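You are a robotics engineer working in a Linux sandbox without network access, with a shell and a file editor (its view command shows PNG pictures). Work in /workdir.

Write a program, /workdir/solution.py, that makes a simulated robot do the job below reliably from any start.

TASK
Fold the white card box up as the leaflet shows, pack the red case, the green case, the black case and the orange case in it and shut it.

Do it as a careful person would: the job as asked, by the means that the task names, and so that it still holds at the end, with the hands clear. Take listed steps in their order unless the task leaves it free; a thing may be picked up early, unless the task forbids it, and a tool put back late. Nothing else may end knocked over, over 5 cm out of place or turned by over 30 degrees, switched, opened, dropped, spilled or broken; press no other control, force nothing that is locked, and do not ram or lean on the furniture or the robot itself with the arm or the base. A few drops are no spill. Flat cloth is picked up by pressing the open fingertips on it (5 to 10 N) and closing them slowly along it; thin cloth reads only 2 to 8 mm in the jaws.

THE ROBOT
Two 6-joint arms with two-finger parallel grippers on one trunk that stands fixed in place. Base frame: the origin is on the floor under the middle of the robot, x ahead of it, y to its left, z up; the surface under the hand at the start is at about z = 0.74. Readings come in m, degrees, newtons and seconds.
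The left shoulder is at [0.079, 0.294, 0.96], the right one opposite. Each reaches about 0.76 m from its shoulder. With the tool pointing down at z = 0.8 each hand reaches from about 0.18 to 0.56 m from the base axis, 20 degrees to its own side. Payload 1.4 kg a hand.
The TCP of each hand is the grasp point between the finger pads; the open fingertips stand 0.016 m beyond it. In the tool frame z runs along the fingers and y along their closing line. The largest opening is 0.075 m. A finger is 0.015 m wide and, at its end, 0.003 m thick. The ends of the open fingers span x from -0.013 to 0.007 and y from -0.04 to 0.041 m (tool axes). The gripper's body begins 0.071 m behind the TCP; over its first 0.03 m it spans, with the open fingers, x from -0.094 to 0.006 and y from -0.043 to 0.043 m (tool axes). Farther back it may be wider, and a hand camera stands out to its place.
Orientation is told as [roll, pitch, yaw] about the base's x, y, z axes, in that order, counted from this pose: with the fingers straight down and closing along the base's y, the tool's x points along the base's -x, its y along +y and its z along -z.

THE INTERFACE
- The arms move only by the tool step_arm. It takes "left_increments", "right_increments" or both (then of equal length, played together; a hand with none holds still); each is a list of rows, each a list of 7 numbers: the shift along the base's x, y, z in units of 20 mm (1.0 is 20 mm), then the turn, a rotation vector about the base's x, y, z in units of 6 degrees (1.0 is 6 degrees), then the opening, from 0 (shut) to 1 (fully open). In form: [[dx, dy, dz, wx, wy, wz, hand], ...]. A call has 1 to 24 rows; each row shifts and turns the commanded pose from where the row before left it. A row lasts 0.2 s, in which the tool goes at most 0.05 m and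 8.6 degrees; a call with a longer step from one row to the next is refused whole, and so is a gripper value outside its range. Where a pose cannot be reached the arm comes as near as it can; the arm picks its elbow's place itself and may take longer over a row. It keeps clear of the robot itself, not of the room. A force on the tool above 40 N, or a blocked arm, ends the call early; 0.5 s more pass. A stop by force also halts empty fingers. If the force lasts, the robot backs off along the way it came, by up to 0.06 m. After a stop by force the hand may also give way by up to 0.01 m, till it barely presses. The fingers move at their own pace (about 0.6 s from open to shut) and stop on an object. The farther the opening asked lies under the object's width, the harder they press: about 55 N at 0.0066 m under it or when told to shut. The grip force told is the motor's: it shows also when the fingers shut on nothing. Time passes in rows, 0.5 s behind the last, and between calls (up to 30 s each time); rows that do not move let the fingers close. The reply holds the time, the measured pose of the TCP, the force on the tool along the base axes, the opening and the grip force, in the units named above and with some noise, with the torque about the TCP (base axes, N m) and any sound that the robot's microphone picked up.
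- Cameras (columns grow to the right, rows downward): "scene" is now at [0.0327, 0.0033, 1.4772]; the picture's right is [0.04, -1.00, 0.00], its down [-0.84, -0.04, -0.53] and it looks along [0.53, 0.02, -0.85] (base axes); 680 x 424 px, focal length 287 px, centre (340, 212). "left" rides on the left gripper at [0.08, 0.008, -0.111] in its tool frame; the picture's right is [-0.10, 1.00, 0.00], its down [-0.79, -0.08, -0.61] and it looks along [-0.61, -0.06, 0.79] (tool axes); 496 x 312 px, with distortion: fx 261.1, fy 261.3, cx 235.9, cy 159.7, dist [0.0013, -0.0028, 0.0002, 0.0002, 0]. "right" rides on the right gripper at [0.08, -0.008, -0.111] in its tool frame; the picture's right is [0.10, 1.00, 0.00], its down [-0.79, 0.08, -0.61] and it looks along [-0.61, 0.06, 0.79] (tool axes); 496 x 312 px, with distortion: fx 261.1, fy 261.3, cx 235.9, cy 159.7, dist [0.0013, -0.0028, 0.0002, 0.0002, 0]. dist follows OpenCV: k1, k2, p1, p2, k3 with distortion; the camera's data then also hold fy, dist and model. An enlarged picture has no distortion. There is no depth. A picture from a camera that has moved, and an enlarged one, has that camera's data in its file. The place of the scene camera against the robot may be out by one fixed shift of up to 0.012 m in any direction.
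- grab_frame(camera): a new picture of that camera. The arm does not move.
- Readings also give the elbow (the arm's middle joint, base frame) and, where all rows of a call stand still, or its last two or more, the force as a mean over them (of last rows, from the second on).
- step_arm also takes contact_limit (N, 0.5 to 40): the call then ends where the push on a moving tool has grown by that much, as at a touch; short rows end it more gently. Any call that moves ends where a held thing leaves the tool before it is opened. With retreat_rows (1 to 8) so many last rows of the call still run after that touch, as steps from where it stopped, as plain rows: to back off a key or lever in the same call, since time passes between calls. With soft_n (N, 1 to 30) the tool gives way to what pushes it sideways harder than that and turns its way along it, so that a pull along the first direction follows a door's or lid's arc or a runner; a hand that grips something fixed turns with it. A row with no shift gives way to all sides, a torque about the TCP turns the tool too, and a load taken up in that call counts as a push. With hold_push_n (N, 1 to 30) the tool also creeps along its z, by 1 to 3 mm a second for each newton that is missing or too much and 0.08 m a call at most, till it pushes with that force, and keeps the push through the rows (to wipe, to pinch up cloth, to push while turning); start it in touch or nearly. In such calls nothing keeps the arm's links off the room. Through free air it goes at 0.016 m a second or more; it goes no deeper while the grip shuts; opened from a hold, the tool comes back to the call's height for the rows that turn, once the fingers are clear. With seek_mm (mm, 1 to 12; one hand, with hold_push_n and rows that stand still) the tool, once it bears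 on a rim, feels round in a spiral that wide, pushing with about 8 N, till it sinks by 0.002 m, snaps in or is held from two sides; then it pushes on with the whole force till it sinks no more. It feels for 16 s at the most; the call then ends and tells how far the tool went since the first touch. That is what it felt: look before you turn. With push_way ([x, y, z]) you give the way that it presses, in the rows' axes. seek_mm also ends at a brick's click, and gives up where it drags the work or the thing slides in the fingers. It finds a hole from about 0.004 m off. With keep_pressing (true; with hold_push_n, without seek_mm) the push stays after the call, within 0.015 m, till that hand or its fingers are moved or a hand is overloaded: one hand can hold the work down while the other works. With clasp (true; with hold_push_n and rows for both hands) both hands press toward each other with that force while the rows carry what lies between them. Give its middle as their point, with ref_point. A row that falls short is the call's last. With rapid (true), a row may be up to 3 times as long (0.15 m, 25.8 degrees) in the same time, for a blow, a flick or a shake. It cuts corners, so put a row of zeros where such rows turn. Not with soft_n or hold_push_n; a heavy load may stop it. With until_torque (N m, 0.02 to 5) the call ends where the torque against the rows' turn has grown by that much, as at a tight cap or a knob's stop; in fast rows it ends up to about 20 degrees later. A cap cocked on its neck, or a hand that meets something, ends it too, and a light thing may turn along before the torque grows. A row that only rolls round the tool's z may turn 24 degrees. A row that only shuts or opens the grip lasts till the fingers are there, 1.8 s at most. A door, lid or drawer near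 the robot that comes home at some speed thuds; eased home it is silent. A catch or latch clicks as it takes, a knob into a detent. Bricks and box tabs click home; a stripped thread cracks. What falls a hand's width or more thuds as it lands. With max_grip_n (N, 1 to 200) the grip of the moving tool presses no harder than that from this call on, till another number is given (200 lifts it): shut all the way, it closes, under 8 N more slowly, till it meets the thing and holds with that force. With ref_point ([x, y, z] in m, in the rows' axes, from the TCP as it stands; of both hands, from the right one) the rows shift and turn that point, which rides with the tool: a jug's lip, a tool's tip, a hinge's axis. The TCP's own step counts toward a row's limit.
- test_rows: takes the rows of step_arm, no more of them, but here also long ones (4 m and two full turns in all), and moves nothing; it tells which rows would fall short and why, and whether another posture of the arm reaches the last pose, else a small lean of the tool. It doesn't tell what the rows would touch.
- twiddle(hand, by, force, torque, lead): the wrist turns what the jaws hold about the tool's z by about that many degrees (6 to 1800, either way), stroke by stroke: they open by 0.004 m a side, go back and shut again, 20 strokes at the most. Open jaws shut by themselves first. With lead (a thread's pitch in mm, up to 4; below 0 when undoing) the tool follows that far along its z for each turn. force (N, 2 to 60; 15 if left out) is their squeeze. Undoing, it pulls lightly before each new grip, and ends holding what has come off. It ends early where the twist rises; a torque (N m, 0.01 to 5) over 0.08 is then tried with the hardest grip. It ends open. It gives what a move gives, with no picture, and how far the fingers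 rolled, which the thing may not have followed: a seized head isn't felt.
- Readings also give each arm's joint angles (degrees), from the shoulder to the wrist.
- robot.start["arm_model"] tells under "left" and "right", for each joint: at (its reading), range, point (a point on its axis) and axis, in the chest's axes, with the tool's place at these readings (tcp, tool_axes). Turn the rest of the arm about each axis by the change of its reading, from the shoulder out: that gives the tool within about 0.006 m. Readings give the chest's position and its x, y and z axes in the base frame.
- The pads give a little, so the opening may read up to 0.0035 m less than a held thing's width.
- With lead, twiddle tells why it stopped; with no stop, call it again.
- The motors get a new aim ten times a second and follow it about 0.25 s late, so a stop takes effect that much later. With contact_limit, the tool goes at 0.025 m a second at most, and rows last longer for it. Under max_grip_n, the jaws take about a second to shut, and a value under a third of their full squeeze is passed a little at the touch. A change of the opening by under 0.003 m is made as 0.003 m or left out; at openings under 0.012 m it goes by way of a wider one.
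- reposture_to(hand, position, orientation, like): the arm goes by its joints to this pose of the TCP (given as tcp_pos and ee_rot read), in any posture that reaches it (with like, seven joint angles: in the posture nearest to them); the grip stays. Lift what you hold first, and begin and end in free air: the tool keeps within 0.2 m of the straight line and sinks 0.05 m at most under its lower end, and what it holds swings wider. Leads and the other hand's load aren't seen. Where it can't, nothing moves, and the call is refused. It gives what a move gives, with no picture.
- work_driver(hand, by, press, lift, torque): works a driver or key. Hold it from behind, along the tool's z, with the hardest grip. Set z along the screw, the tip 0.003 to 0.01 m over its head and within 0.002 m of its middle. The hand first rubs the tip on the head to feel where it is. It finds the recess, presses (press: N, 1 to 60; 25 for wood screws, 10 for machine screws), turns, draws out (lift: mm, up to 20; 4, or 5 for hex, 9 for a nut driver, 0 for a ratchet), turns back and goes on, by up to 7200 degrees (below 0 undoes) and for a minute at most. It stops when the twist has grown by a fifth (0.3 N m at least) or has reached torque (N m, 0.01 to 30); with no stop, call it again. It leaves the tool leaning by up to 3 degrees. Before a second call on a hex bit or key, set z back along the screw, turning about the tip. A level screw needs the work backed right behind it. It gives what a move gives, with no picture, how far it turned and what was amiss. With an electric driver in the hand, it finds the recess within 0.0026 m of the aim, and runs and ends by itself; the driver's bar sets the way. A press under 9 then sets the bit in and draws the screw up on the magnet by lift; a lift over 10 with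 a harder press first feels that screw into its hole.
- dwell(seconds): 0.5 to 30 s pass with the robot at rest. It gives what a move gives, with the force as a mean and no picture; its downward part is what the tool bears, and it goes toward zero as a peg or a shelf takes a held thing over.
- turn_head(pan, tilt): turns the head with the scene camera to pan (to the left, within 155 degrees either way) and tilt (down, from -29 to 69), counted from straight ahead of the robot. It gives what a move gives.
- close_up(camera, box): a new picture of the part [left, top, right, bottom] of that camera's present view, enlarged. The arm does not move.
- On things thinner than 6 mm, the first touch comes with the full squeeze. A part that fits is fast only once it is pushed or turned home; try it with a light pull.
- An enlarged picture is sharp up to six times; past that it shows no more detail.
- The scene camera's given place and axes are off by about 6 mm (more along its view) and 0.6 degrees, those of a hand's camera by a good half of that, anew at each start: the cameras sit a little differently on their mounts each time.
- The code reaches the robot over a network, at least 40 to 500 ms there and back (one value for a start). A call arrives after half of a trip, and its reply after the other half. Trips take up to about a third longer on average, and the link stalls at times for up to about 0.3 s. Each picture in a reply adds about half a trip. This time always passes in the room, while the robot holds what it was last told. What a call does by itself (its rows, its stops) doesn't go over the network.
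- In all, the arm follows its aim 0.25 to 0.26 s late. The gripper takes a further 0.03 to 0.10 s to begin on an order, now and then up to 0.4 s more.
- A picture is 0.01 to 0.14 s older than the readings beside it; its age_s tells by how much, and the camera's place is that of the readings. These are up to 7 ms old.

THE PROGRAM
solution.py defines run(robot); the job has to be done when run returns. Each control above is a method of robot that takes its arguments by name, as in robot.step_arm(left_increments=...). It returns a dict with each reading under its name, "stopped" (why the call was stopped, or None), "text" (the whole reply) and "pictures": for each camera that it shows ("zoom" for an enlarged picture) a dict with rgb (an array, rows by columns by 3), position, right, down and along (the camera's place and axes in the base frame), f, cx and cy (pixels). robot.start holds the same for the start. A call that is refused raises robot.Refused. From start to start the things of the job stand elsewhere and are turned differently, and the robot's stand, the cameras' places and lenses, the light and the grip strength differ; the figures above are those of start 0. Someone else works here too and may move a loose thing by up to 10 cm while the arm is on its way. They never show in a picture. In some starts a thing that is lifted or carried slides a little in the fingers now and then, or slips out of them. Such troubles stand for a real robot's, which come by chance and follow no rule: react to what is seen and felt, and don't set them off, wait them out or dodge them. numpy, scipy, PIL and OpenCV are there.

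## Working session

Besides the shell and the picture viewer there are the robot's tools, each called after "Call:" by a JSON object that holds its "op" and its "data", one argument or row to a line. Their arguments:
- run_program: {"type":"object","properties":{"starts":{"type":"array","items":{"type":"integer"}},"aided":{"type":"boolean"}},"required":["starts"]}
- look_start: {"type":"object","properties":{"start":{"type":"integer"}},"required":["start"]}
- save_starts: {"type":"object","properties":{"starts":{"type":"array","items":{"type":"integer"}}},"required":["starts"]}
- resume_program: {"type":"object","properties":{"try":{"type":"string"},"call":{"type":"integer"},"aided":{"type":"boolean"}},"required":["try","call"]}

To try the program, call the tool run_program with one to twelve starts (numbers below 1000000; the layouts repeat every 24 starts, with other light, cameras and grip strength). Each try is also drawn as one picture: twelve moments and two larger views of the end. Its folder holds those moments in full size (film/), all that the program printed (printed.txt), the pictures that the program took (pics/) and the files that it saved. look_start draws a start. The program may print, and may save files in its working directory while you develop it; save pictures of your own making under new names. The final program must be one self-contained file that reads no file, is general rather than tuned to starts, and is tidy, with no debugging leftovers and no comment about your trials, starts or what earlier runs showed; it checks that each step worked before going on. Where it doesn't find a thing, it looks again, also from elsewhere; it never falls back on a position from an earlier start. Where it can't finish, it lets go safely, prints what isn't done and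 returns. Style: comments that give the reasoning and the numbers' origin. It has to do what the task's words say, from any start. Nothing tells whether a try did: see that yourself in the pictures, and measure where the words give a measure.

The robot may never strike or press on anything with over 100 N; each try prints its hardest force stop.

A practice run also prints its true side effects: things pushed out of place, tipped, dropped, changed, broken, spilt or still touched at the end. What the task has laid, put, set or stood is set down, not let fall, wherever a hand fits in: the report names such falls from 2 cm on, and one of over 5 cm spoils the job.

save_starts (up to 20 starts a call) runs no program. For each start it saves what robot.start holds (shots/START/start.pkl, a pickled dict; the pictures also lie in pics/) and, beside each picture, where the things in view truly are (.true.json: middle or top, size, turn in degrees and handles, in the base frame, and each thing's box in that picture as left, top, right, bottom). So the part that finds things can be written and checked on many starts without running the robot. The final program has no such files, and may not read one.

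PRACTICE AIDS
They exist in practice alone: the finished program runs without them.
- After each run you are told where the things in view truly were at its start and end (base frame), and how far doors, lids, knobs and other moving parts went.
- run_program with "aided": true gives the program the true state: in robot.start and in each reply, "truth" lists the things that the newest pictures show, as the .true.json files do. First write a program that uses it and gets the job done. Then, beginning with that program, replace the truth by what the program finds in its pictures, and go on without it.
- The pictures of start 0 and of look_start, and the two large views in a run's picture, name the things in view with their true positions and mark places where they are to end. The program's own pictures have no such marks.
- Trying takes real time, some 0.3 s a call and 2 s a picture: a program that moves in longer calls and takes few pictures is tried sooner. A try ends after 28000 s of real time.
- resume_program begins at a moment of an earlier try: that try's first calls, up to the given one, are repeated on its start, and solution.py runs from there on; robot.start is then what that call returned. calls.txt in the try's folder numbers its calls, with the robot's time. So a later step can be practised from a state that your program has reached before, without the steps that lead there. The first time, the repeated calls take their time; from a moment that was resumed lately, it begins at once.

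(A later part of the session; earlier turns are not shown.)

Call:
{"op": "run_program", "data": {
  "starts": [1033,2,5,7,9,12,14,16,18,20,22,23],
  "aided": true
}}

```text
start 1033: the program ran to its end; ended at 1439 s after 865 calls; force stops 0; side effects: none; picture: runs/152_start1033/film.png
truly, at the start (base frame, m): white card box middle [0.43, 0.041, 0.741], turned -80.0 degrees; red case middle [0.338, 0.214, 0.749], turned 14.0 degrees; white card box inside top [0.432, 0.041, 0.743], turned -80.0 degrees; green case middle [0.409, 0.305, 0.749], turned -96.0 degrees; black case middle [0.335, -0.193, 0.749], turned -61.0 degrees; orange case middle [0.5, -0.164, 0.749], turned 130.0 degrees; white card box right front ear middle [0.366, -0.081, 0.741], turned to -0.0 degrees (shut 90.0, open 0.0); white card box left side middle [0.411, 0.147, 0.741], turned to 0.0 degrees (shut 90.0, open 0.0); white card box inner wall middle [0.3, 0.017, 0.741], turned to 0.0 degrees (shut 90.0, open 0.0); white card box wall top middle [0.324, 0.021, 0.741], turned to -0.0 degrees (shut 90.0, open 0.0); white card box front wall middle [0.348, 0.026, 0.741], turned to -0.0 degrees (shut 90.0, open 0.0); white card box left front ear middle [0.327, 0.132, 0.741], turned to -0.0 degrees (shut 90.0, open 0.0); white card box right side middle [0.45, -0.066, 0.741], turned to 0.0 degrees (shut 90.0, open 0.0); white card box left back ear middle [0.492, 0.162, 0.741], turned to 0.0 degrees (shut 90.0, open 0.0); slim brass core middle [0.39, -0.28, 0.751], turned -90.0 degrees; white card box left lid wing middle [0.574, 0.167, 0.741], turned to 0.0 degrees (shut 90.0, open 0.0)
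truly, at the end (base frame, m): white card box middle [0.426, 0.023, 0.741], turned -1.0 degrees; red case middle [0.397, 0.054, 0.752], turned -1.0 degrees; white card box inside top [0.426, 0.025, 0.743], turned -1.0 degrees; green case middle [0.456, 0.005, 0.752], turned 178.0 degrees; black case middle [0.396, 0.006, 0.752], turned 0.0 degrees; orange case middle [0.455, 0.051, 0.752], turned 179.0 degrees; pressure plate middle [0.375, -0.45, 0.744], turned -90.0 degrees; stout brass core middle [0.39, -0.34, 0.751], turned -90.0 degrees; slim brass core middle [0.39, -0.28, 0.751], turned -90.0 degrees; thumb nut middle [0.39, -0.565, 0.747], turned -90.0 degrees; yellow mould half middle [0.48, -0.31, 0.748], turned -90.0 degrees; mould clamp middle [0.51, -0.45, 0.776], turned -90.0 degrees; thumb nut middle [0.39, -0.63, 0.747], turned -90.0 degrees; pink mould half middle [0.48, -0.595, 0.748], turned -90.0 degrees; brass sprue bush middle [0.57, -0.31, 0.762], turned -90.0 degrees; bush block middle [0.57, -0.31, 0.75], turned -90.0 degrees
truly, parts that move: white card box right front ear turns from 90 (shut) to 0 (open) degrees: -0 at the start, -0 to 142.9 on the way, 89.5 at the end; white card box left side turns from 90 (shut) to 0 (open) degrees: 0 at the start, 0 to 134.4 on the way, 89.7 at the end; white card box inner wall turns from 90 (shut) to 0 (open) degrees: 0 at the start, 0 to 109 on the way, 85.6 at the end; white card box wall top turns from 90 (shut) to 0 (open) degrees: -0 at the start, -0 to 95.9 on the way, 93.8 at the end; white card box front wall turns from 90 (shut) to 0 (open) degrees: -0 at the start, -0 to 94.8 on the way, 89.4 at the end; white card box left front ear turns from 90 (shut) to 0 (open) degrees: -0 at the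 start, -0.5 to 137.9 on the way, 89.5 at the end; white card box right side turns from 90 (shut) to 0 (open) degrees: 0 at the start, 0 to 133.6 on the way, 89.7 at the end; white card box left back ear turns from 90 (shut) to 0 (open) degrees: 0 at the start, -0.5 to 172 on the way, 89.4 at the end
Trying again: practice drop
Trying again: practice drop
Trying again: practice drop
Trying again: practice drop
The box is folded, packed and shut.

start 2: the program ran to its end; ended at 1459 s after 1020 calls; force stops 0; side effects: none; picture: runs/152_start2/film.png
truly, at the start (base frame, m): white card box middle [0.483, -0.074, 0.741], turned 39.0 degrees; red case middle [0.587, 0.096, 0.749], turned -85.0 degrees; white card box inside top [0.482, -0.073, 0.743], turned 39.0 degrees; green case middle [0.735, 0.075, 0.749], turned 168.0 degrees; black case middle [0.44, -0.269, 0.749], turned 146.0 degrees; orange case middle [0.333, -0.302, 0.749], turned -1.0 degrees; white card box left front ear middle [0.453, -0.208, 0.741], turned to -0.0 degrees (shut 90.0, open 0.0); slim brass core middle [0.39, -0.38, 0.751], turned -90.0 degrees; white card box left side middle [0.399, -0.142, 0.741], turned to 0.0 degrees (shut 90.0, open 0.0); stout brass core middle [0.39, -0.44, 0.751], turned -90.0 degrees; yellow mould half middle [0.48, -0.41, 0.748], turned -90.0 degrees; white card box left back ear middle [0.347, -0.077, 0.741], turned to 0.0 degrees (shut 90.0, open 0.0); white card box front wall middle [0.535, -0.139, 0.741], turned to -0.0 degrees (shut 90.0, open 0.0); white card box wall top middle [0.551, -0.158, 0.741], turned to -0.0 degrees (shut 90.0, open 0.0); white card box inner wall middle [0.566, -0.177, 0.741], turned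 to 0.0 degrees (shut 90.0, open 0.0); bush block middle [0.57, -0.41, 0.75], turned -90.0 degrees
truly, at the end (base frame, m): white card box middle [0.438, 0.02, 0.741], turned 1.0 degrees; red case middle [0.47, 0.05, 0.762], turned 108.0 degrees; white card box inside top [0.438, 0.022, 0.743], turned 1.0 degrees; green case middle [0.471, 0.002, 0.752], turned 89.0 degrees; black case middle [0.409, -0.008, 0.752], turned 1.0 degrees; slim brass core middle [0.39, -0.38, 0.751], turned -90.0 degrees; stout brass core middle [0.39, -0.44, 0.751], turned -90.0 degrees; pressure plate middle [0.375, -0.55, 0.744], turned -90.0 degrees; yellow mould half middle [0.48, -0.41, 0.748], turned -90.0 degrees; mould clamp middle [0.51, -0.55, 0.776], turned -90.0 degrees; brass sprue bush middle [0.57, -0.41, 0.762], turned -90.0 degrees; thumb nut middle [0.39, -0.665, 0.747], turned -90.0 degrees; bush block middle [0.57, -0.41, 0.75], turned -90.0 degrees; white card box left back ear middle [0.375, 0.078, 0.763], turned to 89.3 degrees (shut 90.0, open 0.0); thumb nut middle [0.39, -0.73, 0.747], turned -90.0 degrees; white card box back wall middle [0.437, 0.083, 0.763], turned to 87.2 degrees (shut 90.0, open 0.0)
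truly, parts that move: white card box left front ear turns from 90 (shut) to 0 (open) degrees: -0 at the start, -0.3 to 147.8 on the way, 89.5 at the end; white card box left side turns from 90 (shut) to 0 (open) degrees: 0 at the start, 0 to 134.3 on the way, 89.7 at the end; white card box left back ear turns from 90 (shut) to 0 (open) degrees: 0 at the start, -0.3 to 172 on the way, 89.3 at the end; white card box front wall turns from 90 (shut) to 0 (open) degrees: -0 at the start, -0 to 90.6 on the way, 89.3 at the end; white card box wall top turns from 90 (shut) to 0 (open) degrees: -0 at the start, -0 to 97.7 on the way, 94 at the end; white card box inner wall turns from 90 (shut) to 0 (open) degrees: 0 at the start, 0 to 108.9 on the way, 85 at the end; white card box lid flap turns from 90 (shut) to 0 (open) degrees: 0 at the start, 0 to 108.3 on the way, 84 at the end; white card box right lid wing turns from 90 (shut) to 0 (open) degrees: 0 at the start, 0 to 172 on the way, 92.1 at the end
Trying again: practice drop
Trying again: practice drop
Trying again: practice drop
Trying again: a move was cut short: stopped in row 10 (right hand): the held thing left the tool; the commanded pose is now the measured one
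Trying again: practice drop
The box is folded, packed and shut.

start 5: the program ran to its end; ended at 1385 s after 916 calls; force stops 0; side effects: none; picture: runs/152_start5/film.png
truly, at the start (base frame, m): white card box middle [0.405, 0.007, 0.741], turned -101.0 degrees; red case middle [0.381, 0.198, 0.749], turned -165.0 degrees; white card box inside top [0.407, 0.006, 0.743], turned -101.0 degrees; green case middle [0.512, 0.246, 0.749], turned -146.0 degrees; black case middle [0.454, -0.258, 0.749], turned -124.0 degrees; orange case middle [0.418, -0.162, 0.749], turned 21.0 degrees; white card box left front ear middle [0.341, 0.128, 0.741], turned to -0.0 degrees (shut 90.0, open 0.0); white card box right side middle [0.385, -0.1, 0.741], turned to 0.0 degrees (shut 90.0, open 0.0); white card box left side middle [0.425, 0.113, 0.741], turned to 0.0 degrees (shut 90.0, open 0.0); white card box right front ear middle [0.302, -0.084, 0.741], turned to -0.0 degrees (shut 90.0, open 0.0); white card box right back ear middle [0.467, -0.115, 0.741], turned to 0.0 degrees (shut 90.0, open 0.0); slim brass core middle [0.34, -0.33, 0.751], turned -90.0 degrees; white card box front wall middle [0.323, 0.022, 0.741], turned to -0.0 degrees (shut 90.0, open 0.0); white card box wall top middle [0.299, 0.026, 0.741], turned to -0.0 degrees (shut 90.0, open 0.0); white card box inner wall middle [0.275, 0.031, 0.741], turned to 0.0 degrees (shut 90.0, open 0.0); white card box left back ear middle [0.506, 0.098, 0.741], turned to 0.0 degrees (shut 90.0, open 0.0)
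truly, at the end (base frame, m): white card box middle [0.382, 0.016, 0.741], turned -2.0 degrees; red case middle [0.413, 0.042, 0.752], turned 178.0 degrees; white card box inside top [0.382, 0.017, 0.743], turned -2.0 degrees; green case middle [0.353, 0.048, 0.752], turned 85.0 degrees; black case middle [0.411, -0.007, 0.752], turned -91.0 degrees; orange case middle [0.352, 0.001, 0.752], turned -2.0 degrees; stout brass core middle [0.34, -0.39, 0.751], turned -90.0 degrees; slim brass core middle [0.34, -0.33, 0.751], turned -90.0 degrees; pressure plate middle [0.325, -0.5, 0.744], turned -90.0 degrees; yellow mould half middle [0.43, -0.36, 0.748], turned -90.0 degrees; mould clamp middle [0.46, -0.5, 0.776], turned -90.0 degrees; thumb nut middle [0.34, -0.615, 0.747], turned -90.0 degrees; brass sprue bush middle [0.52, -0.36, 0.762], turned -90.0 degrees; bush block middle [0.52, -0.36, 0.75], turned -90.0 degrees; thumb nut middle [0.34, -0.68, 0.747], turned -90.0 degrees; pink mould half middle [0.43, -0.645, 0.748], turned -90.0 degrees
truly, parts that move: white card box left front ear turns from 90 (shut) to 0 (open) degrees: -0 at the start, -0 to 142.7 on the way, 89.5 at the end; white card box right side turns from 90 (shut) to 0 (open) degrees: 0 at the start, 0 to 133.6 on the way, 89.7 at the end; white card box left side turns from 90 (shut) to 0 (open) degrees: 0 at the start, 0 to 134.1 on the way, 89.7 at the end; white card box right front ear turns from 90 (shut) to 0 (open) degrees: -0 at the start, -0 to 142.8 on the way, 89.5 at the end; white card box right back ear turns from 90 (shut) to 0 (open) degrees: 0 at the start, 0 to 172 on the way, 89.3 at the end; white card box front wall turns from 90 (shut) to 0 (open) degrees: -0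 at the start, -0 to 92.8 on the way, 89.3 at the end; white card box wall top turns from 90 (shut) to 0 (open) degrees: -0 at the start, -0 to 97.9 on the way, 93.9 at the end; white card box inner wall turns from 90 (shut) to 0 (open) degrees: 0 at the start, 0 to 108.7 on the way, 85.2 at the end
Trying again: practice drop
Trying again: practice drop
Trying again: practice drop
Trying again: practice drop
The box is folded, packed and shut.

start 7: the program ran to its end; ended at 1515 s after 830 calls; force stops 0; side effects: none; picture: runs/152_start7/film.png
truly, at the start (base frame, m): white card box middle [0.456, -0.019, 0.741], turned -58.0 degrees; red case middle [0.42, 0.233, 0.749], turned -92.0 degrees; white card box inside top [0.458, -0.019, 0.743], turned -58.0 degrees; green case middle [0.505, 0.239, 0.749], turned 131.0 degrees; black case middle [0.48, -0.301, 0.749], turned -161.0 degrees; orange case middle [0.283, -0.281, 0.749], turned 86.0 degrees; white card box right front ear middle [0.44, -0.156, 0.741], turned to -0.0 degrees (shut 90.0, open 0.0); white card box left front ear middle [0.327, 0.028, 0.741], turned to -0.0 degrees (shut 90.0, open 0.0); white card box left side middle [0.399, 0.073, 0.741], turned to 0.0 degrees (shut 90.0, open 0.0); white card box inner wall middle [0.343, -0.089, 0.741], turned to 0.0 degrees (shut 90.0, open 0.0); white card box wall top middle [0.364, -0.076, 0.741], turned to -0.0 degrees (shut 90.0, open 0.0); white card box front wall middle [0.385, -0.063, 0.741], turned to -0.0 degrees (shut 90.0, open 0.0); white card box left back ear middle [0.47, 0.116, 0.741], turned to 0.0 degrees (shut 90.0, open 0.0); white card box right side middle [0.513, -0.112, 0.741], turned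 to 0.0 degrees (shut 90.0, open 0.0); slim brass core middle [0.34, -0.38, 0.751], turned -90.0 degrees; white card box back wall middle [0.527, 0.024, 0.741], turned to -0.0 degrees (shut 90.0, open 0.0)
truly, at the end (base frame, m): white card box middle [0.379, 0.022, 0.741], turned -1.0 degrees; red case middle [0.41, 0.055, 0.762], turned 81.0 degrees; white card box inside top [0.379, 0.024, 0.743], turned -1.0 degrees; green case middle [0.353, 0.055, 0.752], turned -2.0 degrees; black case middle [0.408, 0.002, 0.752], turned 178.0 degrees; slim brass core middle [0.34, -0.38, 0.751], turned -90.0 degrees; stout brass core middle [0.34, -0.44, 0.751], turned -90.0 degrees; yellow mould half middle [0.43, -0.41, 0.748], turned -90.0 degrees; pressure plate middle [0.325, -0.55, 0.744], turned -90.0 degrees; brass sprue bush middle [0.52, -0.41, 0.762], turned -90.0 degrees; mould clamp middle [0.46, -0.55, 0.776], turned -90.0 degrees; bush block middle [0.52, -0.41, 0.75], turned -90.0 degrees; thumb nut middle [0.34, -0.665, 0.747], turned -90.0 degrees; white card box left back ear middle [0.318, 0.082, 0.763], turned to 89.3 degrees (shut 90.0, open 0.0); white card box back wall middle [0.38, 0.085, 0.763], turned to 87.2 degrees (shut 90.0, open 0.0); pink mould half middle [0.43, -0.695, 0.748], turned -90.0 degrees
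truly, parts that move: white card box right front ear turns from 90 (shut) to 0 (open) degrees: -0 at the start, -0.3 to 142.9 on the way, 89.5 at the end; white card box left front ear turns from 90 (shut) to 0 (open) degrees: -0 at the start, -0 to 138.4 on the way, 89.5 at the end; white card box left side turns from 90 (shut) to 0 (open) degrees: 0 at the start, 0 to 131.2 on the way, 89.7 at the end; white card box inner wall turns from 90 (shut) to 0 (open) degrees: 0 at the start, 0 to 109.4 on the way, 85.4 at the end; white card box wall top turns from 90 (shut) to 0 (open) degrees: -0 at the start, -0 to 97.8 on the way, 93.6 at the end; white card box front wall turns from 90 (shut) to 0 (open) degrees: -0 at the start, -0 to 90.7 on the way, 89.3 at the end; white card box left back ear turns from 90 (shut) to 0 (open) degrees: 0 at the start, 0 to 172 on the way, 89.3 at the end; white card box right side turns from 90 (shut) to 0 (open) degrees: 0 at the start, 0 to 134.2 on the way, 89.7 at the end
Trying again: practice drop
Trying again: practice drop
Trying again: practice drop
Trying again: practice drop
The box is folded, packed and shut.

start 9: the program ran to its end; ended at 1112 s after 858 calls; force stops 0; side effects: none; picture: runs/152_start9/film.png
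truly, at the start (base frame, m): white card box middle [0.511, 0.047, 0.741], turned -67.0 degrees; red case middle [0.41, 0.266, 0.749], turned 153.0 degrees; white card box inside top [0.512, 0.048, 0.743], turned -67.0 degrees; green case middle [0.547, 0.305, 0.749], turned 119.0 degrees; black case middle [0.414, -0.133, 0.749], turned -78.0 degrees; orange case middle [0.642, -0.159, 0.749], turned -65.0 degrees; white card box inner wall middle [0.389, -0.005, 0.741], turned to 0.0 degrees (shut 90.0, open 0.0); white card box wall top middle [0.411, 0.004, 0.741], turned to -0.0 degrees (shut 90.0, open 0.0); white card box right front ear middle [0.475, -0.086, 0.741], turned to -0.0 degrees (shut 90.0, open 0.0); white card box front wall middle [0.434, 0.014, 0.741], turned to -0.0 degrees (shut 90.0, open 0.0); slim brass core middle [0.44, -0.28, 0.751], turned -90.0 degrees; white card box left front ear middle [0.39, 0.112, 0.741], turned to -0.0 degrees (shut 90.0, open 0.0); stout brass core middle [0.44, -0.34, 0.751], turned -90.0 degrees; white card box right side middle [0.553, -0.052, 0.741], turned to 0.0 degrees (shut 90.0, open 0.0); yellow mould half middle [0.53, -0.31, 0.748], turned -90.0 degrees; white card box left side middle [0.468, 0.146, 0.741], turned to 0.0 degrees (shut 90.0, open 0.0)
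truly, at the end (base frame, m): white card box middle [0.437, 0.018, 0.742], turned -14.0 degrees; red case middle [0.411, 0.388, 0.749], turned 135.0 degrees; white card box inside top [0.437, 0.02, 0.743], turned -14.0 degrees; green case middle [0.547, 0.305, 0.749], turned 119.0 degrees; black case middle [0.392, -0.224, 0.749], turned -91.0 degrees; orange case middle [0.642, -0.159, 0.749], turned -65.0 degrees; pressure plate middle [0.425, -0.45, 0.744], turned -90.0 degrees; stout brass core middle [0.44, -0.34, 0.751], turned -90.0 degrees; slim brass core middle [0.44, -0.28, 0.751], turned -90.0 degrees; white card box left lid wing middle [0.396, 0.197, 0.757], turned to 91.6 degrees (shut 90.0, open 0.0); thumb nut middle [0.44, -0.565, 0.747], turned -90.0 degrees; white card box lid flap middle [0.492, 0.247, 0.742], turned to 0.1 degrees (shut 90.0, open 0.0); yellow mould half middle [0.53, -0.31, 0.748], turned -90.0 degrees; thumb nut middle [0.44, -0.63, 0.747], turned -90.0 degrees; mould clamp middle [0.56, -0.45, 0.776], turned -90.0 degrees; white card box lid middle [0.475, 0.175, 0.741], turned to 0.0 degrees (shut 90.0, open 0.0)
truly, parts that move: white card box inner wall turns from 90 (shut) to 0 (open) degrees: 0 at the start, 0 to 109.9 on the way, 96.8 at the end; white card box wall top turns from 90 (shut) to 0 (open) degrees: -0 at the start, -0 to 97.8 on the way, 82.2 at the end; white card box right front ear turns from 90 (shut) to 0 (open) degrees: -0 at the start, -0 to 146.4 on the way, 89.5 at the end; white card box front wall turns from 90 (shut) to 0 (open) degrees: -0 at the start, -0 to 90.5 on the way, 89.4 at the end; white card box left front ear turns from 90 (shut) to 0 (open) degrees: -0 at the start, -0 to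 138.6 on the way, 89.5 at the end; white card box right side turns from 90 (shut) to 0 (open) degrees: 0 at the start, 0 to 132.7 on the way, 88.6 at the end; white card box left side turns from 90 (shut) to 0 (open) degrees: 0 at the start, 0 to 131.4 on the way, 89.2 at the end; white card box back wall turns from 90 (shut) to 0 (open) degrees: -0 at the start, -0.7 to 0.9 on the way, -0 at the end
Trying again: the green case has been moved
Trying again: the green case has been moved
Trying again: the green case has been moved
Trying again: the green case has been moved
Trying again: the green case has been moved
Trying again: the green case has been moved
Trying again: the green case has been moved
Trying again: the green case has been moved
Trying again: the green case has been moved
Trying again: the green case has been moved
Trying again: the green case has been moved
Trying again: the green case has been moved
Trying again: the green case has been moved
Trying again: the green case has been moved
Trying again: the green case has been moved
Giving up: the green case has been moved. Not done: flap, red, green, black, orange, lid.

start 12: the program ran to its end; ended at 1507 s after 923 calls; force stops 0; side effects: orange case was let fall 3 cm into its place; picture: runs/152_start12/film.png
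truly, at the start (base frame, m): white card box middle [0.396, 0.11, 0.741], turned -106.0 degrees; red case middle [0.34, 0.422, 0.749], turned 156.0 degrees; white card box inside top [0.398, 0.11, 0.743], turned -106.0 degrees; green case middle [0.551, 0.263, 0.749], turned -169.0 degrees; black case middle [0.567, -0.113, 0.749], turned 18.0 degrees; orange case middle [0.271, -0.05, 0.749], turned -61.0 degrees; pressure plate middle [0.325, -0.4, 0.744], turned -90.0 degrees; thumb nut middle [0.34, -0.515, 0.747], turned -90.0 degrees; mould clamp middle [0.46, -0.4, 0.776], turned -90.0 degrees; pink mould half middle [0.43, -0.545, 0.748], turned -90.0 degrees; white card box left front ear middle [0.344, 0.238, 0.741], turned to -0.0 degrees (shut 90.0, open 0.0); stout brass core middle [0.34, -0.29, 0.751], turned -90.0 degrees; thumb nut middle [0.34, -0.58, 0.747], turned -90.0 degrees; white card box inner wall middle [0.269, 0.147, 0.741], turned to 0.0 degrees (shut 90.0, open 0.0); white card box wall top middle [0.292, 0.141, 0.741], turned to -0.0 degrees (shut 90.0, open 0.0); white card box front wall middle [0.316, 0.134, 0.741], turned to -0.0 degrees (shut 90.0, open 0.0)
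truly, at the end (base frame, m): white card box middle [0.383, 0.043, 0.741], turned -3.0 degrees; red case middle [0.413, 0.073, 0.752], turned 87.0 degrees; white card box inside top [0.383, 0.044, 0.743], turned -3.0 degrees; green case middle [0.353, 0.074, 0.762], turned -93.0 degrees; black case middle [0.412, 0.021, 0.752], turned 176.0 degrees; orange case middle [0.365, 0.013, 0.752], turned 86.0 degrees; pressure plate middle [0.325, -0.4, 0.744], turned -90.0 degrees; stout brass core middle [0.34, -0.29, 0.751], turned -90.0 degrees; thumb nut middle [0.34, -0.515, 0.747], turned -90.0 degrees; white card box lid flap middle [0.395, 0.272, 0.754], turned to 47.1 degrees (shut 90.0, open 0.0); slim brass core middle [0.34, -0.23, 0.751], turned -90.0 degrees; white card box left lid wing middle [0.31, 0.21, 0.757], turned to 91.3 degrees (shut 90.0, open 0.0); mould clamp middle [0.46, -0.4, 0.776], turned -90.0 degrees; thumb nut middle [0.34, -0.58, 0.747], turned -90.0 degrees; yellow mould half middle [0.43, -0.26, 0.748], turned -90.0 degrees; pink mould half middle [0.43, -0.545, 0.748], turned -90.0 degrees
truly, parts that move: white card box left front ear turns from 90 (shut) to 0 (open) degrees: -0 at the start, -0 to 138.6 on the way, 89.5 at the end; white card box inner wall turns from 90 (shut) to 0 (open) degrees: 0 at the start, 0 to 108.5 on the way, 96.7 at the end; white card box wall top turns from 90 (shut) to 0 (open) degrees: -0 at the start, -0 to 97.7 on the way, 82.2 at the end; white card box front wall turns from 90 (shut) to 0 (open) degrees: -0 at the start, -0 to 90.8 on the way, 89.3 at the end; white card box left side turns from 90 (shut) to 0 (open) degrees: 0 at the start, 0 to 127.9 on the way, 88.6 at the end; white card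 box back wall turns from 90 (shut) to 0 (open) degrees: -0 at the start, -0.2 to 0.9 on the way, 0 at the end; white card box right side turns from 90 (shut) to 0 (open) degrees: 0 at the start, 0 to 133.8 on the way, 88.6 at the end; white card box right front ear turns from 90 (shut) to 0 (open) degrees: -0 at the start, -0 to 139.7 on the way, 89.5 at the end
Trying again: practice drop
Trying again: practice drop
Trying again: practice drop
Trying again: practice drop
Trying again: there is no room for the hands
Trying again: there is no room for the hands
Trying again: there is no room for the hands
Trying again: there is no room for the hands
Trying again: there is no room for the hands
Trying again: there is no room for the hands
Trying again: there is no room for the hands
Giving up: more tries bring no progress. Not done: orange, lid.

start 14: the program ran to its end; ended at 1227 s after 858 calls; force stops 0; side effects: red case was let fall 4 cm into its place; picture: runs/152_start14/film.png
truly, at the start (base frame, m): white card box middle [0.404, 0.157, 0.741], turned 114.0 degrees; red case middle [0.339, 0.374, 0.749], turned 70.0 degrees; white card box inside top [0.403, 0.156, 0.743], turned 114.0 degrees; green case middle [0.487, 0.369, 0.749], turned 7.0 degrees; black case middle [0.381, -0.07, 0.749], turned -28.0 degrees; orange case middle [0.301, -0.119, 0.749], turned -68.0 degrees; white card box left lid wing middle [0.295, 0.0, 0.741], turned to 0.0 degrees (shut 90.0, open 0.0); white card box left back ear middle [0.374, 0.024, 0.741], turned to 0.0 degrees (shut 90.0, open 0.0); white card box lid middle [0.257, 0.09, 0.741], turned to -0.0 degrees (shut 90.0, open 0.0); white card box lid flap middle [0.19, 0.06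, 0.741], turned to 0.0 degrees (shut 90.0, open 0.0); white card box right back ear middle [0.285, 0.221, 0.741], turned to 0.0 degrees (shut 90.0, open 0.0); white card box right side middle [0.36, 0.255, 0.741], turned to 0.0 degrees (shut 90.0, open 0.0); white card box back wall middle [0.329, 0.122, 0.741], turned to -0.0 degrees (shut 90.0, open 0.0); white card box right lid wing middle [0.215, 0.178, 0.741], turned to 0.0 degrees (shut 90.0, open 0.0); white card box left side middle [0.449, 0.058, 0.741], turned to 0.0 degrees (shut 90.0, open 0.0); white card box right front ear middle [0.438, 0.29, 0.741], turned to -0.0 degrees (shut 90.0, open 0.0)
truly, at the end (base frame, m): white card box middle [0.358, 0.029, 0.741], turned 1.0 degrees; red case middle [0.324, 0.06, 0.752], turned -89.0 degrees; white card box inside top [0.358, 0.03, 0.743], turned 1.0 degrees; green case middle [0.386, 0.06, 0.762], turned 91.0 degrees; black case middle [0.389, 0.009, 0.762], turned 88.0 degrees; orange case middle [0.328, 0.014, 0.752], turned -89.0 degrees; stout brass core middle [0.29, -0.34, 0.751], turned -90.0 degrees; pressure plate middle [0.275, -0.45, 0.744], turned -90.0 degrees; slim brass core middle [0.29, -0.28, 0.751], turned -90.0 degrees; yellow mould half middle [0.38, -0.31, 0.748], turned -90.0 degrees; mould clamp middle [0.41, -0.45, 0.776], turned -90.0 degrees; thumb nut middle [0.29, -0.565, 0.747], turned -90.0 degrees; brass sprue bush middle [0.47, -0.31, 0.762], turned -90.0 degrees; bush block middle [0.47, -0.31, 0.75], turned -90.0 degrees; pink mould half middle [0.38, -0.595, 0.748], turned -90.0 degrees; thumb nut middle [0.29, -0.63, 0.747], turned -90.0 degrees
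truly, parts that move: white card box left lid wing turns from 90 (shut) to 0 (open) degrees: 0 at the start, 0 to 172 on the way, 92.7 at the end; white card box left back ear turns from 90 (shut) to 0 (open) degrees: 0 at the start, 0 to 172 on the way, 89.3 at the end; white card box lid turns from 90 (shut) to 0 (open) degrees: -0 at the start, -0 to 94.1 on the way, 94.1 at the end; white card box lid flap turns from 90 (shut) to 0 (open) degrees: 0 at the start, 0 to 100.4 on the way, 85.4 at the end; white card box right back ear turns from 90 (shut) to 0 (open) degrees: 0 at the start, 0 to 172 on the way, 89.3 at the end; white card box right side turns from 90 (shut) to 0 (open) degrees: 0 at the start, 0 to 131.3 on the way, 89.6 at the end; white card box back wall turns from 90 (shut) to 0 (open) degrees: -0 at the start, -0.6 to 90.6 on the way, 87.1 at the end; white card box right lid wing turns from 90 (shut) to 0 (open) degrees: 0 at the start, 0 to 172 on the way, 90.8 at the end
Trying again: the finger slipped off the left wing
Trying again: practice drop
Trying again: the green case has been moved
Trying again: practice drop
Trying again: practice drop
Trying again: practice drop
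The box is folded, packed and shut.

start 16: the program ran to its end; ended at 1609 s after 880 calls; force stops 0; side effects: none; picture: runs/152_start16/film.png
truly, at the start (base frame, m): white card box middle [0.389, 0.111, 0.741], turned 110.0 degrees; red case middle [0.367, 0.404, 0.749], turned -110.0 degrees; white card box inside top [0.387, 0.11, 0.743], turned 110.0 degrees; green case middle [0.282, 0.306, 0.749], turned 27.0 degrees; black case middle [0.59, -0.021, 0.749], turned -29.0 degrees; orange case middle [0.568, -0.151, 0.749], turned -79.0 degrees; white card box right side middle [0.352, 0.212, 0.741], turned to 0.0 degrees (shut 90.0, open 0.0); white card box right front ear middle [0.432, 0.241, 0.741], turned to -0.0 degrees (shut 90.0, open 0.0); pressure plate middle [0.325, -0.4, 0.744], turned -90.0 degrees; white card box right back ear middle [0.274, 0.183, 0.741], turned to 0.0 degrees (shut 90.0, open 0.0); stout brass core middle [0.34, -0.29, 0.751], turned -90.0 degrees; thumb nut middle [0.34, -0.515, 0.747], turned -90.0 degrees; white card box front wall middle [0.467, 0.139, 0.741], turned to -0.0 degrees (shut 90.0, open 0.0); mould clamp middle [0.46, -0.4, 0.776], turned -90.0 degrees; white card box wall top middle [0.49, 0.148, 0.741], turned to -0.0 degrees (shut 90.0, open 0.0); slim brass core middle [0.34, -0.23, 0.751], turned -90.0 degrees
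truly, at the end (base frame, m): white card box middle [0.384, 0.022, 0.741], turned 1.0 degrees; red case middle [0.354, 0.051, 0.752], turned 91.0 degrees; white card box inside top [0.384, 0.024, 0.743], turned 1.0 degrees; green case middle [0.413, 0.007, 0.752], turned -90.0 degrees; black case middle [0.359, 0.006, 0.752], turned 90.0 degrees; orange case middle [0.414, 0.053, 0.752], turned 91.0 degrees; pressure plate middle [0.325, -0.4, 0.744], turned -90.0 degrees; stout brass core middle [0.34, -0.29, 0.751], turned -90.0 degrees; thumb nut middle [0.34, -0.515, 0.747], turned -90.0 degrees; slim brass core middle [0.34, -0.23, 0.751], turned -90.0 degrees; mould clamp middle [0.46, -0.4, 0.776], turned -90.0 degrees; thumb nut middle [0.34, -0.58, 0.747], turned -90.0 degrees; yellow mould half middle [0.43, -0.26, 0.748], turned -90.0 degrees; pink mould half middle [0.43, -0.545, 0.748], turned -90.0 degrees; brass sprue bush middle [0.52, -0.26, 0.762], turned -90.0 degrees; bush block middle [0.52, -0.26, 0.75], turned -90.0 degrees
truly, parts that move: white card box right side turns from 90 (shut) to 0 (open) degrees: 0 at the start, 0 to 132.7 on the way, 89.7 at the end; white card box right front ear turns from 90 (shut) to 0 (open) degrees: -0 at the start, -0 to 151.3 on the way, 89.5 at the end; white card box right back ear turns from 90 (shut) to 0 (open) degrees: 0 at the start, 0 to 172 on the way, 89.4 at the end; white card box front wall turns from 90 (shut) to 0 (open) degrees: -0 at the start, -0 to 90.9 on the way, 89.3 at the end; white card box wall top turns from 90 (shut) to 0 (open) degrees: -0 at the start, -0 to 98.1 on the way, 93.8 at the end; white card box back wall turns from 90 (shut) to 0 (open) degrees: -0 at the start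, -0.7 to 90.6 on the way, 87.3 at the end; white card box lid turns from 90 (shut) to 0 (open) degrees: -0 at the start, -0 to 96 on the way, 96 at the end; white card box right lid wing turns from 90 (shut) to 0 (open) degrees: 0 at the start, 0 to 172 on the way, 92.3 at the end
Trying again: practice drop
Trying again: practice drop
Trying again: practice drop
Trying again: practice drop
The box is folded, packed and shut.

start 18: the program ran to its end; ended at 1445 s after 855 calls; force stops 0; side effects: none; picture: runs/152_start18/film.png
truly, at the start (base frame, m): white card box middle [0.374, -0.08, 0.741], turned -108.0 degrees; red case middle [0.336, 0.202, 0.749], turned -96.0 degrees; white card box inside top [0.376, -0.08, 0.743], turned -108.0 degrees; green case middle [0.36, 0.122, 0.749], turned 2.0 degrees; black case middle [0.23, -0.299, 0.749], turned 26.0 degrees; orange case middle [0.306, -0.266, 0.749], turned 144.0 degrees; white card box left front ear middle [0.325, 0.049, 0.741], turned to -0.0 degrees (shut 90.0, open 0.0); white card box inner wall middle [0.248, -0.04, 0.741], turned to 0.0 degrees (shut 90.0, open 0.0); white card box wall top middle [0.271, -0.047, 0.741], turned to -0.0 degrees (shut 90.0, open 0.0); white card box front wall middle [0.295, -0.055, 0.741], turned to -0.0 degrees (shut 90.0, open 0.0); white card box left side middle [0.407, 0.023, 0.741], turned to 0.0 degrees (shut 90.0, open 0.0); white card box right front ear middle [0.26, -0.157, 0.741], turned to -0.0 degrees (shut 90.0, open 0.0); white card box right side middle [0.342, -0.183, 0.741], turned to 0.0 degrees (shut 90.0, open 0.0); white card box left back ear middle [0.485, -0.002, 0.741], turned to 0.0 degrees (shut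 90.0, open 0.0); white card box right back ear middle [0.42, -0.208, 0.741], turned to 0.0 degrees (shut 90.0, open 0.0); white card box back wall middle [0.454, -0.105, 0.741], turned to -0.0 degrees (shut 90.0, open 0.0)
truly, at the end (base frame, m): white card box middle [0.368, 0.024, 0.741], turned 0.0 degrees; red case middle [0.4, 0.052, 0.752], turned 179.0 degrees; white card box inside top [0.368, 0.025, 0.743], turned 0.0 degrees; green case middle [0.339, 0.053, 0.752], turned -1.0 degrees; black case middle [0.34, 0.005, 0.752], turned 179.0 degrees; orange case middle [0.398, 0.001, 0.752], turned 179.0 degrees; slim brass core middle [0.29, -0.43, 0.751], turned -90.0 degrees; stout brass core middle [0.29, -0.49, 0.751], turned -90.0 degrees; yellow mould half middle [0.38, -0.46, 0.748], turned -90.0 degrees; brass sprue bush middle [0.47, -0.46, 0.762], turned -90.0 degrees; pressure plate middle [0.275, -0.6, 0.744], turned -90.0 degrees; bush block middle [0.47, -0.46, 0.75], turned -90.0 degrees; mould clamp middle [0.41, -0.6, 0.776], turned -90.0 degrees; white card box back wall middle [0.368, 0.086, 0.763], turned to 87.3 degrees (shut 90.0, open 0.0); white card box left lid wing middle [0.286, 0.03, 0.765], turned to 91.1 degrees (shut 90.0, open 0.0); white card box lid middle [0.368, 0.031, 0.781], turned to 95.9 degrees (shut 90.0, open 0.0)
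truly, parts that move: white card box left front ear turns from 90 (shut) to 0 (open) degrees: -0 at the start, -0.3 to 141.7 on the way, 89.5 at the end; white card box inner wall turns from 90 (shut) to 0 (open) degrees: 0 at the start, 0 to 109.1 on the way, 85.2 at the end; white card box wall top turns from 90 (shut) to 0 (open) degrees: -0 at the start, -0 to 97.8 on the way, 93.8 at the end; white card box front wall turns from 90 (shut) to 0 (open) degrees: -0 at the start, -0 to 95.1 on the way, 89.3 at the end; white card box left side turns from 90 (shut) to 0 (open) degrees: 0 at the start, 0 to 134.3 on the way, 89.8 at the end; white card box right front ear turns from 90 (shut) to 0 (open) degrees: -0 at the start, -0.8 to 145.4 on the way, 89.5 at the end; white card box right side turns from 90 (shut) to 0 (open) degrees: 0 at the start, 0 to 134.6 on the way, 89.7 at the end; white card box left back ear turns from 90 (shut) to 0 (open) degrees: 0 at the start, -0.3 to 172 on the way, 89.3 at the end
Trying again: practice drop
Trying again: practice drop
Trying again: practice drop
Trying again: practice drop
The box is folded, packed and shut.

start 20: the program ran to its end; ended at 911 s after 610 calls; force stops 1, the hardest at 40 N; side effects: none; picture: runs/152_start20/film.png
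truly, at the start (base frame, m): white card box middle [0.489, -0.075, 0.741], turned -57.0 degrees; red case middle [0.431, 0.104, 0.749], turned -176.0 degrees; white card box inside top [0.49, -0.074, 0.743], turned -57.0 degrees; green case middle [0.655, 0.164, 0.749], turned -156.0 degrees; black case middle [0.599, -0.304, 0.749], turned -43.0 degrees; orange case middle [0.531, -0.351, 0.749], turned -73.0 degrees; stout brass core middle [0.44, -0.49, 0.751], turned -90.0 degrees; slim brass core middle [0.44, -0.43, 0.751], turned -90.0 degrees; pressure plate middle [0.425, -0.6, 0.744], turned -90.0 degrees; thumb nut middle [0.44, -0.715, 0.747], turned -90.0 degrees; yellow mould half middle [0.53, -0.46, 0.748], turned -90.0 degrees; mould clamp middle [0.56, -0.6, 0.776], turned -90.0 degrees; thumb nut middle [0.44, -0.78, 0.747], turned -90.0 degrees; brass sprue bush middle [0.62, -0.46, 0.762], turned -90.0 degrees
truly, at the end (base frame, m): white card box middle [0.411, 0.001, 0.742], turned -89.0 degrees; red case middle [0.429, 0.389, 0.749], turned -135.0 degrees; white card box inside top [0.413, 0.001, 0.743], turned -89.0 degrees; green case middle [0.594, 0.179, 0.749], turned -162.0 degrees; black case middle [0.599, -0.304, 0.749], turned -43.0 degrees; orange case middle [0.531, -0.351, 0.749], turned -73.0 degrees; slim brass core middle [0.44, -0.43, 0.751], turned -90.0 degrees; stout brass core middle [0.44, -0.49, 0.751], turned -90.0 degrees; pressure plate middle [0.425, -0.6, 0.744], turned -90.0 degrees; yellow mould half middle [0.53, -0.46, 0.748], turned -90.0 degrees; white card box left front ear middle [0.345, 0.07, 0.77], turned to 74.1 degrees (shut 90.0, open 0.0); white card box left side middle [0.41, 0.095,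 0.762], turned to 70.5 degrees (shut 90.0, open 0.0); white card box right front ear middle [0.346, -0.069, 0.771], turned to 72.6 degrees (shut 90.0, open 0.0); white card box right side middle [0.413, -0.093, 0.762], turned to 69.7 degrees (shut 90.0, open 0.0); white card box left back ear middle [0.469, 0.073, 0.77], turned to 89.6 degrees (shut 90.0, open 0.0); brass sprue bush middle [0.62, -0.46, 0.762], turned -90.0 degrees
truly, parts that move: white card box inner wall turns from 90 (shut) to 0 (open) degrees: 0 at the start, 0 to 0 on the way, -0 at the end; white card box right front ear turns from 90 (shut) to 0 (open) degrees: -0 at the start, -0 to 138.9 on the way, 72.6 at the end; white card box wall top turns from 90 (shut) to 0 (open) degrees: -0 at the start, -0 to -0 on the way, -0 at the end; white card box front wall turns from 90 (shut) to 0 (open) degrees: -0 at the start, -0 to 0.2 on the way, 0 at the end; white card box left side turns from 90 (shut) to 0 (open) degrees: 0 at the start, 0 to 134.1 on the way, 70.5 at the end; white card box left front ear turns from 90 (shut) to 0 (open) degrees: -0 at the start, -0.1 to 139.8 on the way, 74.1 at the end; white card box left back ear turns from 90 (shut) to 0 (open) degrees: 0 at the start, -0.1 to 172 on the way, 89.6 at the end; white card box back wall turns from 90 (shut) to 0 (open) degrees: -0 at the start, -0.1 to -0 on the way, 0 at the end
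Trying again: a move was cut short: stopped in row 3 (right hand): the force on the tool passed its limit at 40 N (the readings are from after the stop); the commanded pose is now the measured one
Trying again: the green case has been moved
Trying again: the green case has been moved
Trying again: the green case has been moved
Trying again: the green case has been moved
Trying again: the green case has been moved
Trying again: the green case has been moved
Trying again: the green case has been moved
Trying again: the green case has been moved
Trying again: the green case has been moved
Trying again: the green case has been moved
Trying again: the green case has been moved
Trying again: the green case has been moved
Trying again: the green case has been moved
Trying again: the green case has been moved
Giving up: the green case has been moved. Not done: wall top, front wall, right wing, left wing, flap, red, green, black, orange, lid.

start 22: the program ran to its end; ended at 1486 s after 962 calls; force stops 0; side effects: none; picture: runs/152_start22/film.png
truly, at the start (base frame, m): white card box middle [0.407, 0.13, 0.741], turned -96.0 degrees; red case middle [0.44, 0.378, 0.749], turned 170.0 degrees; white card box inside top [0.409, 0.13, 0.743], turned -96.0 degrees; green case middle [0.275, 0.281, 0.749], turned -52.0 degrees; black case middle [0.334, -0.126, 0.749], turned -47.0 degrees; orange case middle [0.652, -0.092, 0.749], turned -27.0 degrees; white card box left front ear middle [0.333, 0.246, 0.741], turned to -0.0 degrees (shut 90.0, open 0.0); white card box right front ear middle [0.311, 0.031, 0.741], turned to -0.0 degrees (shut 90.0, open 0.0); white card box front wall middle [0.324, 0.138, 0.741], turned to -0.0 degrees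 (shut 90.0, open 0.0); white card box wall top middle [0.299, 0.14, 0.741], turned to -0.0 degrees (shut 90.0, open 0.0); white card box inner wall middle [0.275, 0.143, 0.741], turned to 0.0 degrees (shut 90.0, open 0.0); white card box left side middle [0.418, 0.237, 0.741], turned to 0.0 degrees (shut 90.0, open 0.0); white card box right side middle [0.396, 0.022, 0.741], turned to 0.0 degrees (shut 90.0, open 0.0); white card box left back ear middle [0.5, 0.229, 0.741], turned to 0.0 degrees (shut 90.0, open 0.0); white card box back wall middle [0.49, 0.122, 0.741], turned to -0.0 degrees (shut 90.0, open 0.0); white card box right back ear middle [0.479, 0.014, 0.741], turned to 0.0 degrees (shut 90.0, open 0.0)
truly, at the end (base frame, m): white card box middle [0.383, 0.046, 0.741], turned -1.0 degrees; red case middle [0.412, 0.078, 0.752], turned 89.0 degrees; white card box inside top [0.383, 0.048, 0.743], turned -1.0 degrees; green case middle [0.351, 0.077, 0.752], turned 178.0 degrees; orange case middle [0.415, 0.025, 0.752], turned 89.0 degrees; pressure plate middle [0.325, -0.4, 0.744], turned -90.0 degrees; stout brass core middle [0.34, -0.29, 0.751], turned -90.0 degrees; thumb nut middle [0.34, -0.515, 0.747], turned -90.0 degrees; slim brass core middle [0.34, -0.23, 0.751], turned -90.0 degrees; mould clamp middle [0.46, -0.4, 0.776], turned -90.0 degrees; thumb nut middle [0.34, -0.58, 0.747], turned -90.0 degrees; yellow mould half middle [0.43, -0.26, 0.748], turned -90.0 degrees; pink mould half middle [0.43, -0.545, 0.748], turned -90.0 degrees; brass sprue bush middle [0.52, -0.26, 0.762], turned -90.0 degrees; bush block middle [0.52, -0.26, 0.75], turned -90.0 degrees; white card box left back ear middle [0.323, 0.106, 0.763], turned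 to 89.3 degrees (shut 90.0, open 0.0)
truly, parts that move: white card box left front ear turns from 90 (shut) to 0 (open) degrees: -0 at the start, -0 to 143.9 on the way, 89.5 at the end; white card box right front ear turns from 90 (shut) to 0 (open) degrees: -0 at the start, -0 to 144.6 on the way, 89.5 at the end; white card box front wall turns from 90 (shut) to 0 (open) degrees: -0 at the start, -0 to 91.9 on the way, 89.4 at the end; white card box wall top turns from 90 (shut) to 0 (open) degrees: -0 at the start, -0 to 97.8 on the way, 94.5 at the end; white card box inner wall turns from 90 (shut) to 0 (open) degrees: 0 at the start, 0 to 108.4 on the way, 84.5 at the end; white card box left side turns from 90 (shut) to 0 (open) degrees: 0 at the start, 0 to 131.3 on the way, 89.6 at the end; white card box right side turns from 90 (shut) to 0 (open) degrees: 0 at the start, 0 to 131.5 on the way, 89.6 at the end; white card box left back ear turns from 90 (shut) to 0 (open) degrees: 0 at the start, 0 to 172 on the way, 89.3 at the end
Trying again: the red case has been moved
Trying again: practice drop
Trying again: practice drop
Trying again: practice drop
Trying again: practice drop
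The box is folded, packed and shut.

start 23: the program ran to its end; ended at 1449 s after 926 calls; force stops 0; side effects: red case was let fall 4 cm into its place; picture: runs/152_start23/film.png
truly, at the start (base frame, m): white card box middle [0.459, 0.054, 0.741], turned -66.0 degrees; red case middle [0.325, 0.235, 0.749], turned 25.0 degrees; white card box inside top [0.461, 0.055, 0.743], turned -66.0 degrees; green case middle [0.41, 0.276, 0.749], turned 50.0 degrees; black case middle [0.325, -0.134, 0.749], turned -124.0 degrees; orange case middle [0.648, -0.16, 0.749], turned -38.0 degrees; white card box inner wall middle [0.338, 0.0, 0.741], turned to 0.0 degrees (shut 90.0, open 0.0); white card box right front ear middle [0.425, -0.079, 0.741], turned to -0.0 degrees (shut 90.0, open 0.0); white card box wall top middle [0.36, 0.01, 0.741], turned to -0.0 degrees (shut 90.0, open 0.0); white card box front wall middle [0.383, 0.02, 0.741], turned to -0.0 degrees (shut 90.0, open 0.0); slim brass core middle [0.34, -0.28, 0.751], turned -90.0 degrees; white card box left front ear middle [0.337, 0.118, 0.741], turned to -0.0 degrees (shut 90.0, open 0.0); white card box right side middle [0.503, -0.045, 0.741], turned to 0.0 degrees (shut 90.0, open 0.0); white card box left side middle [0.415, 0.153, 0.741], turned to 0.0 degrees (shut 90.0, open 0.0); stout brass core middle [0.34, -0.34, 0.751], turned -90.0 degrees; yellow mould half middle [0.43, -0.31, 0.748], turned -90.0 degrees
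truly, at the end (base frame, m): white card box middle [0.385, 0.02, 0.741], turned -1.0 degrees; white card box inside top [0.385, 0.022, 0.743], turned -1.0 degrees; green case middle [0.416, 0.048, 0.762], turned -86.0 degrees; stout brass core middle [0.34, -0.34, 0.751], turned -90.0 degrees; pressure plate middle [0.325, -0.45, 0.744], turned -90.0 degrees; slim brass core middle [0.34, -0.28, 0.751], turned -90.0 degrees; thumb nut middle [0.34, -0.565, 0.747], turned -90.0 degrees; yellow mould half middle [0.43, -0.31, 0.748], turned -90.0 degrees; mould clamp middle [0.46, -0.45, 0.776], turned -90.0 degrees; thumb nut middle [0.34, -0.63, 0.747], turned -90.0 degrees; brass sprue bush middle [0.52, -0.31, 0.762], turned -90.0 degrees; pink mould half middle [0.43, -0.595, 0.748], turned -90.0 degrees; bush block middle [0.52, -0.31, 0.75], turned -90.0 degrees; white card box back wall middle [0.387, 0.083, 0.763], turned to 87.2 degrees (shut 90.0, open 0.0); white card box wall top middle [0.384, -0.039, 0.784], turned to 93.7 degrees (shut 90.0, open 0.0); white card box right back ear middle [0.449, 0.077, 0.763], turned to 89.3 degrees (shut 90.0, open 0.0)
truly, parts that move: white card box inner wall turns from 90 (shut) to 0 (open) degrees: 0 at the start, 0 to 109.2 on the way, 85.3 at the end; white card box right front ear turns from 90 (shut) to 0 (open) degrees: -0 at the start, -0 to 137.6 on the way, 89.5 at the end; white card box wall top turns from 90 (shut) to 0 (open) degrees: -0 at the start, -0 to 97.4 on the way, 93.7 at the end; white card box front wall turns from 90 (shut) to 0 (open) degrees: -0 at the start, -0 to 93 on the way, 89.3 at the end; white card box left front ear turns from 90 (shut) to 0 (open) degrees: -0 at the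 start, -0 to 147 on the way, 89.5 at the end; white card box right side turns from 90 (shut) to 0 (open) degrees: 0 at the start, 0 to 133.4 on the way, 89.7 at the end; white card box left side turns from 90 (shut) to 0 (open) degrees: 0 at the start, 0 to 130.5 on the way, 89.7 at the end; white card box back wall turns from 90 (shut) to 0 (open) degrees: -0 at the start, -1.4 to 90.6 on the way, 87.2 at the end
Trying again: practice drop
Trying again: practice drop
Trying again: practice drop
Trying again: practice drop
The box is folded, packed and shut.
```

```bash
cd /workdir && grep -n '!!' runs/152_start9/log.txt | head -2; L=$(grep -n '!!' runs/152_start9/log.txt | head -1 | cut -d: -f1); sed -n "$((L-25)),$((L+25))p" runs/152_start9/log.txt | cut -c1-200; grep -n 'fit green' runs/152_start9/log.txt | head -8
```

```text
337:!! Trying again: the green case has been moved
354:!! Trying again: the green case has been moved
         lw l [26. 19.] miss [ 3. -1. -2.] sh 0.9 0.0 push [-5.4  1.3] gap 45.6
         lw l [24. 22.] miss [ 2. -1.  0.] sh 0.9 0.0 push [-6.   1.7] gap 45.6
         lw l [22. 24.] miss [ 3. -0.  0.] sh 0.9 0.0 push [-5.9  1.5] gap 45.6
         lw l [ 5. 30.] miss [-14.  -0.   7.] sh 0.9 0.0 push [-6.4  1.7] gap 45.2
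         lw l [-15.  28.] miss [-15.  -0.   5.] sh 0.9 0.0 push [-5.  -1.4] gap 45.2
         lw l [-22.  23.] miss [-8.  0.  5.] sh 0.9 0.0 push [-2.4 -1.9] gap 45.2
         lw l [-26.  20.] miss [-9.  0.  5.] sh 0.9 0.0 push [-2.  -1.8] gap 45.2
         lw l [-29.  17.] miss [-9.  0.  5.] sh 0.9 0.0 push [-1.8 -1.7] gap 45.0
         lw l [-30.  14.] miss [-9.  0.  5.] sh 0.9 0.0 push [-1.4 -1.9] gap 45.0
     lw l [-32.   6.] miss [-10.  -1.   3.] sh 0.9 0.0 push [-2.9 -8.8] gap 45.0
 s17 (0.4378, 0.0185, 76.5) [0.8 0.5 0.5] [0. 0.] fw=90 wt=90 iw=90 ls=90 lfe=90 lbe=89 lw=93 rs=90 rfe=90 rbe=90 rw=95
    share 0.88
    fit green standing (0.5392, 0.3001, 29.3) 0.03
P16 call 565 t 820 cpu 47: ['flap'] 0
       left hand would fall short: row 22 (row 22: the arm would meet the other arm; short by 0.007 m and 1.0 degrees; another posture of the arm reaches the last pose)
       left hand would fall short: row 22 (row 22: the arm would meet the other arm; short by 0.007 m and 1.0 degrees; another posture of the arm reaches the last pose)
  plan 0.0272 left {'flip': 1, 'lean': 0}
  aside green left [0.5  0.39 0.75]
  MOVE green left from [297. -33.   0.] standing to [376.  26.   7.] gripR [  0.   0. -90.]
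    share 0.67
    fit green standing (0.5454, 0.3098, 126.1) 0.27
   seen green [0. 0.]
    share 0.65
    fit green standing (0.5448, 0.3105, 121.8) 0.19
   seen green [ 5.6 10.4]
!! Trying again: the green case has been moved
 s18 (0.4377, 0.0184, 76.5) [0.7 0.4 0.5] [0. 0.] fw=90 wt=90 iw=90 ls=90 lfe=90 lbe=89 lw=93 rs=90 rfe=90 rbe=90 rw=95
    fit green  (0.5466, 0.3045, 29.5) 0.06
    fit green standing (0.5392, 0.3001, 29.3) 0.03
    fit green standing (0.5391, 0.3001, 29.4) 0.03
P17 call 583 t 838 cpu 49: ['flap'] 0
       left hand would fall short: row 22 (row 22: the arm would meet the other arm; short by 0.022 m and 4.0 degrees; another posture of the arm reaches the last pose)
       left hand would fall short: row 22 (row 22: the arm would meet the other arm; short by 0.022 m and 4.0 degrees; another posture of the arm reaches the last pose)
  plan 0.0272 left {'flip': 1, 'lean': 0}
  aside green left [0.5  0.39 0.75]
  MOVE green left from [298. -33.   0.] standing to [376.  26.   7.] gripR [  0.   0. -90.]
    share 0.63
    fit green standing (0.5449, 0.3098, 122.4) 0.27
   seen green [0. 0.]
    share 0.59
    fit green standing (0.5437, 0.3110, 124.2) 0.2
   seen green [ 4.5 10.9]
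!! Trying again: the green case has been moved
 s19 (0.4377, 0.0184, 76.5) [0.7 0.4 0.5] [0. 0.] fw=90 wt=90 iw=90 ls=90 lfe=90 lbe=89 lw=93 rs=90 rfe=90 rbe=90 rw=95
    fit green  (0.5466, 0.3045, 29.5) 0.06
    fit green standing (0.5392, 0.3002, 29.6) 0.03
    fit green standing (0.5391, 0.3001, 29.4) 0.03
P18 call 601 t 855 cpu 52: ['flap'] 0
       left hand would fall short: row 22 (row 22: the arm would meet the other arm; short by 0.022 m and 4.0 degrees; another posture of the arm reaches the last pose)
       left hand would fall short: row 22 (row 22: the arm would meet the other arm; short by 0.022 m and 4.0 degrees; another posture of the arm reaches the last pose)
  plan 0.0272 left {'flip': 1, 'lean': 0}
23:    fit green  (0.5465, 0.3045, 29.6) 0.06
24:    fit green standing (0.5391, 0.3002, 29.2) 0.04
25:    fit green standing (0.5391, 0.3001, 29.5) 0.04
75:    fit green standing (0.5392, 0.3002, 29.2) 0.03
94:    fit green standing (0.5392, 0.3002, 29.3) 0.03
101:    fit green standing (0.5392, 0.3001, 29.1) 0.03
143:    fit green standing (0.5391, 0.3001, 29.3) 0.03
149:    fit green standing (0.5391, 0.3001, 29.5) 0.03
```

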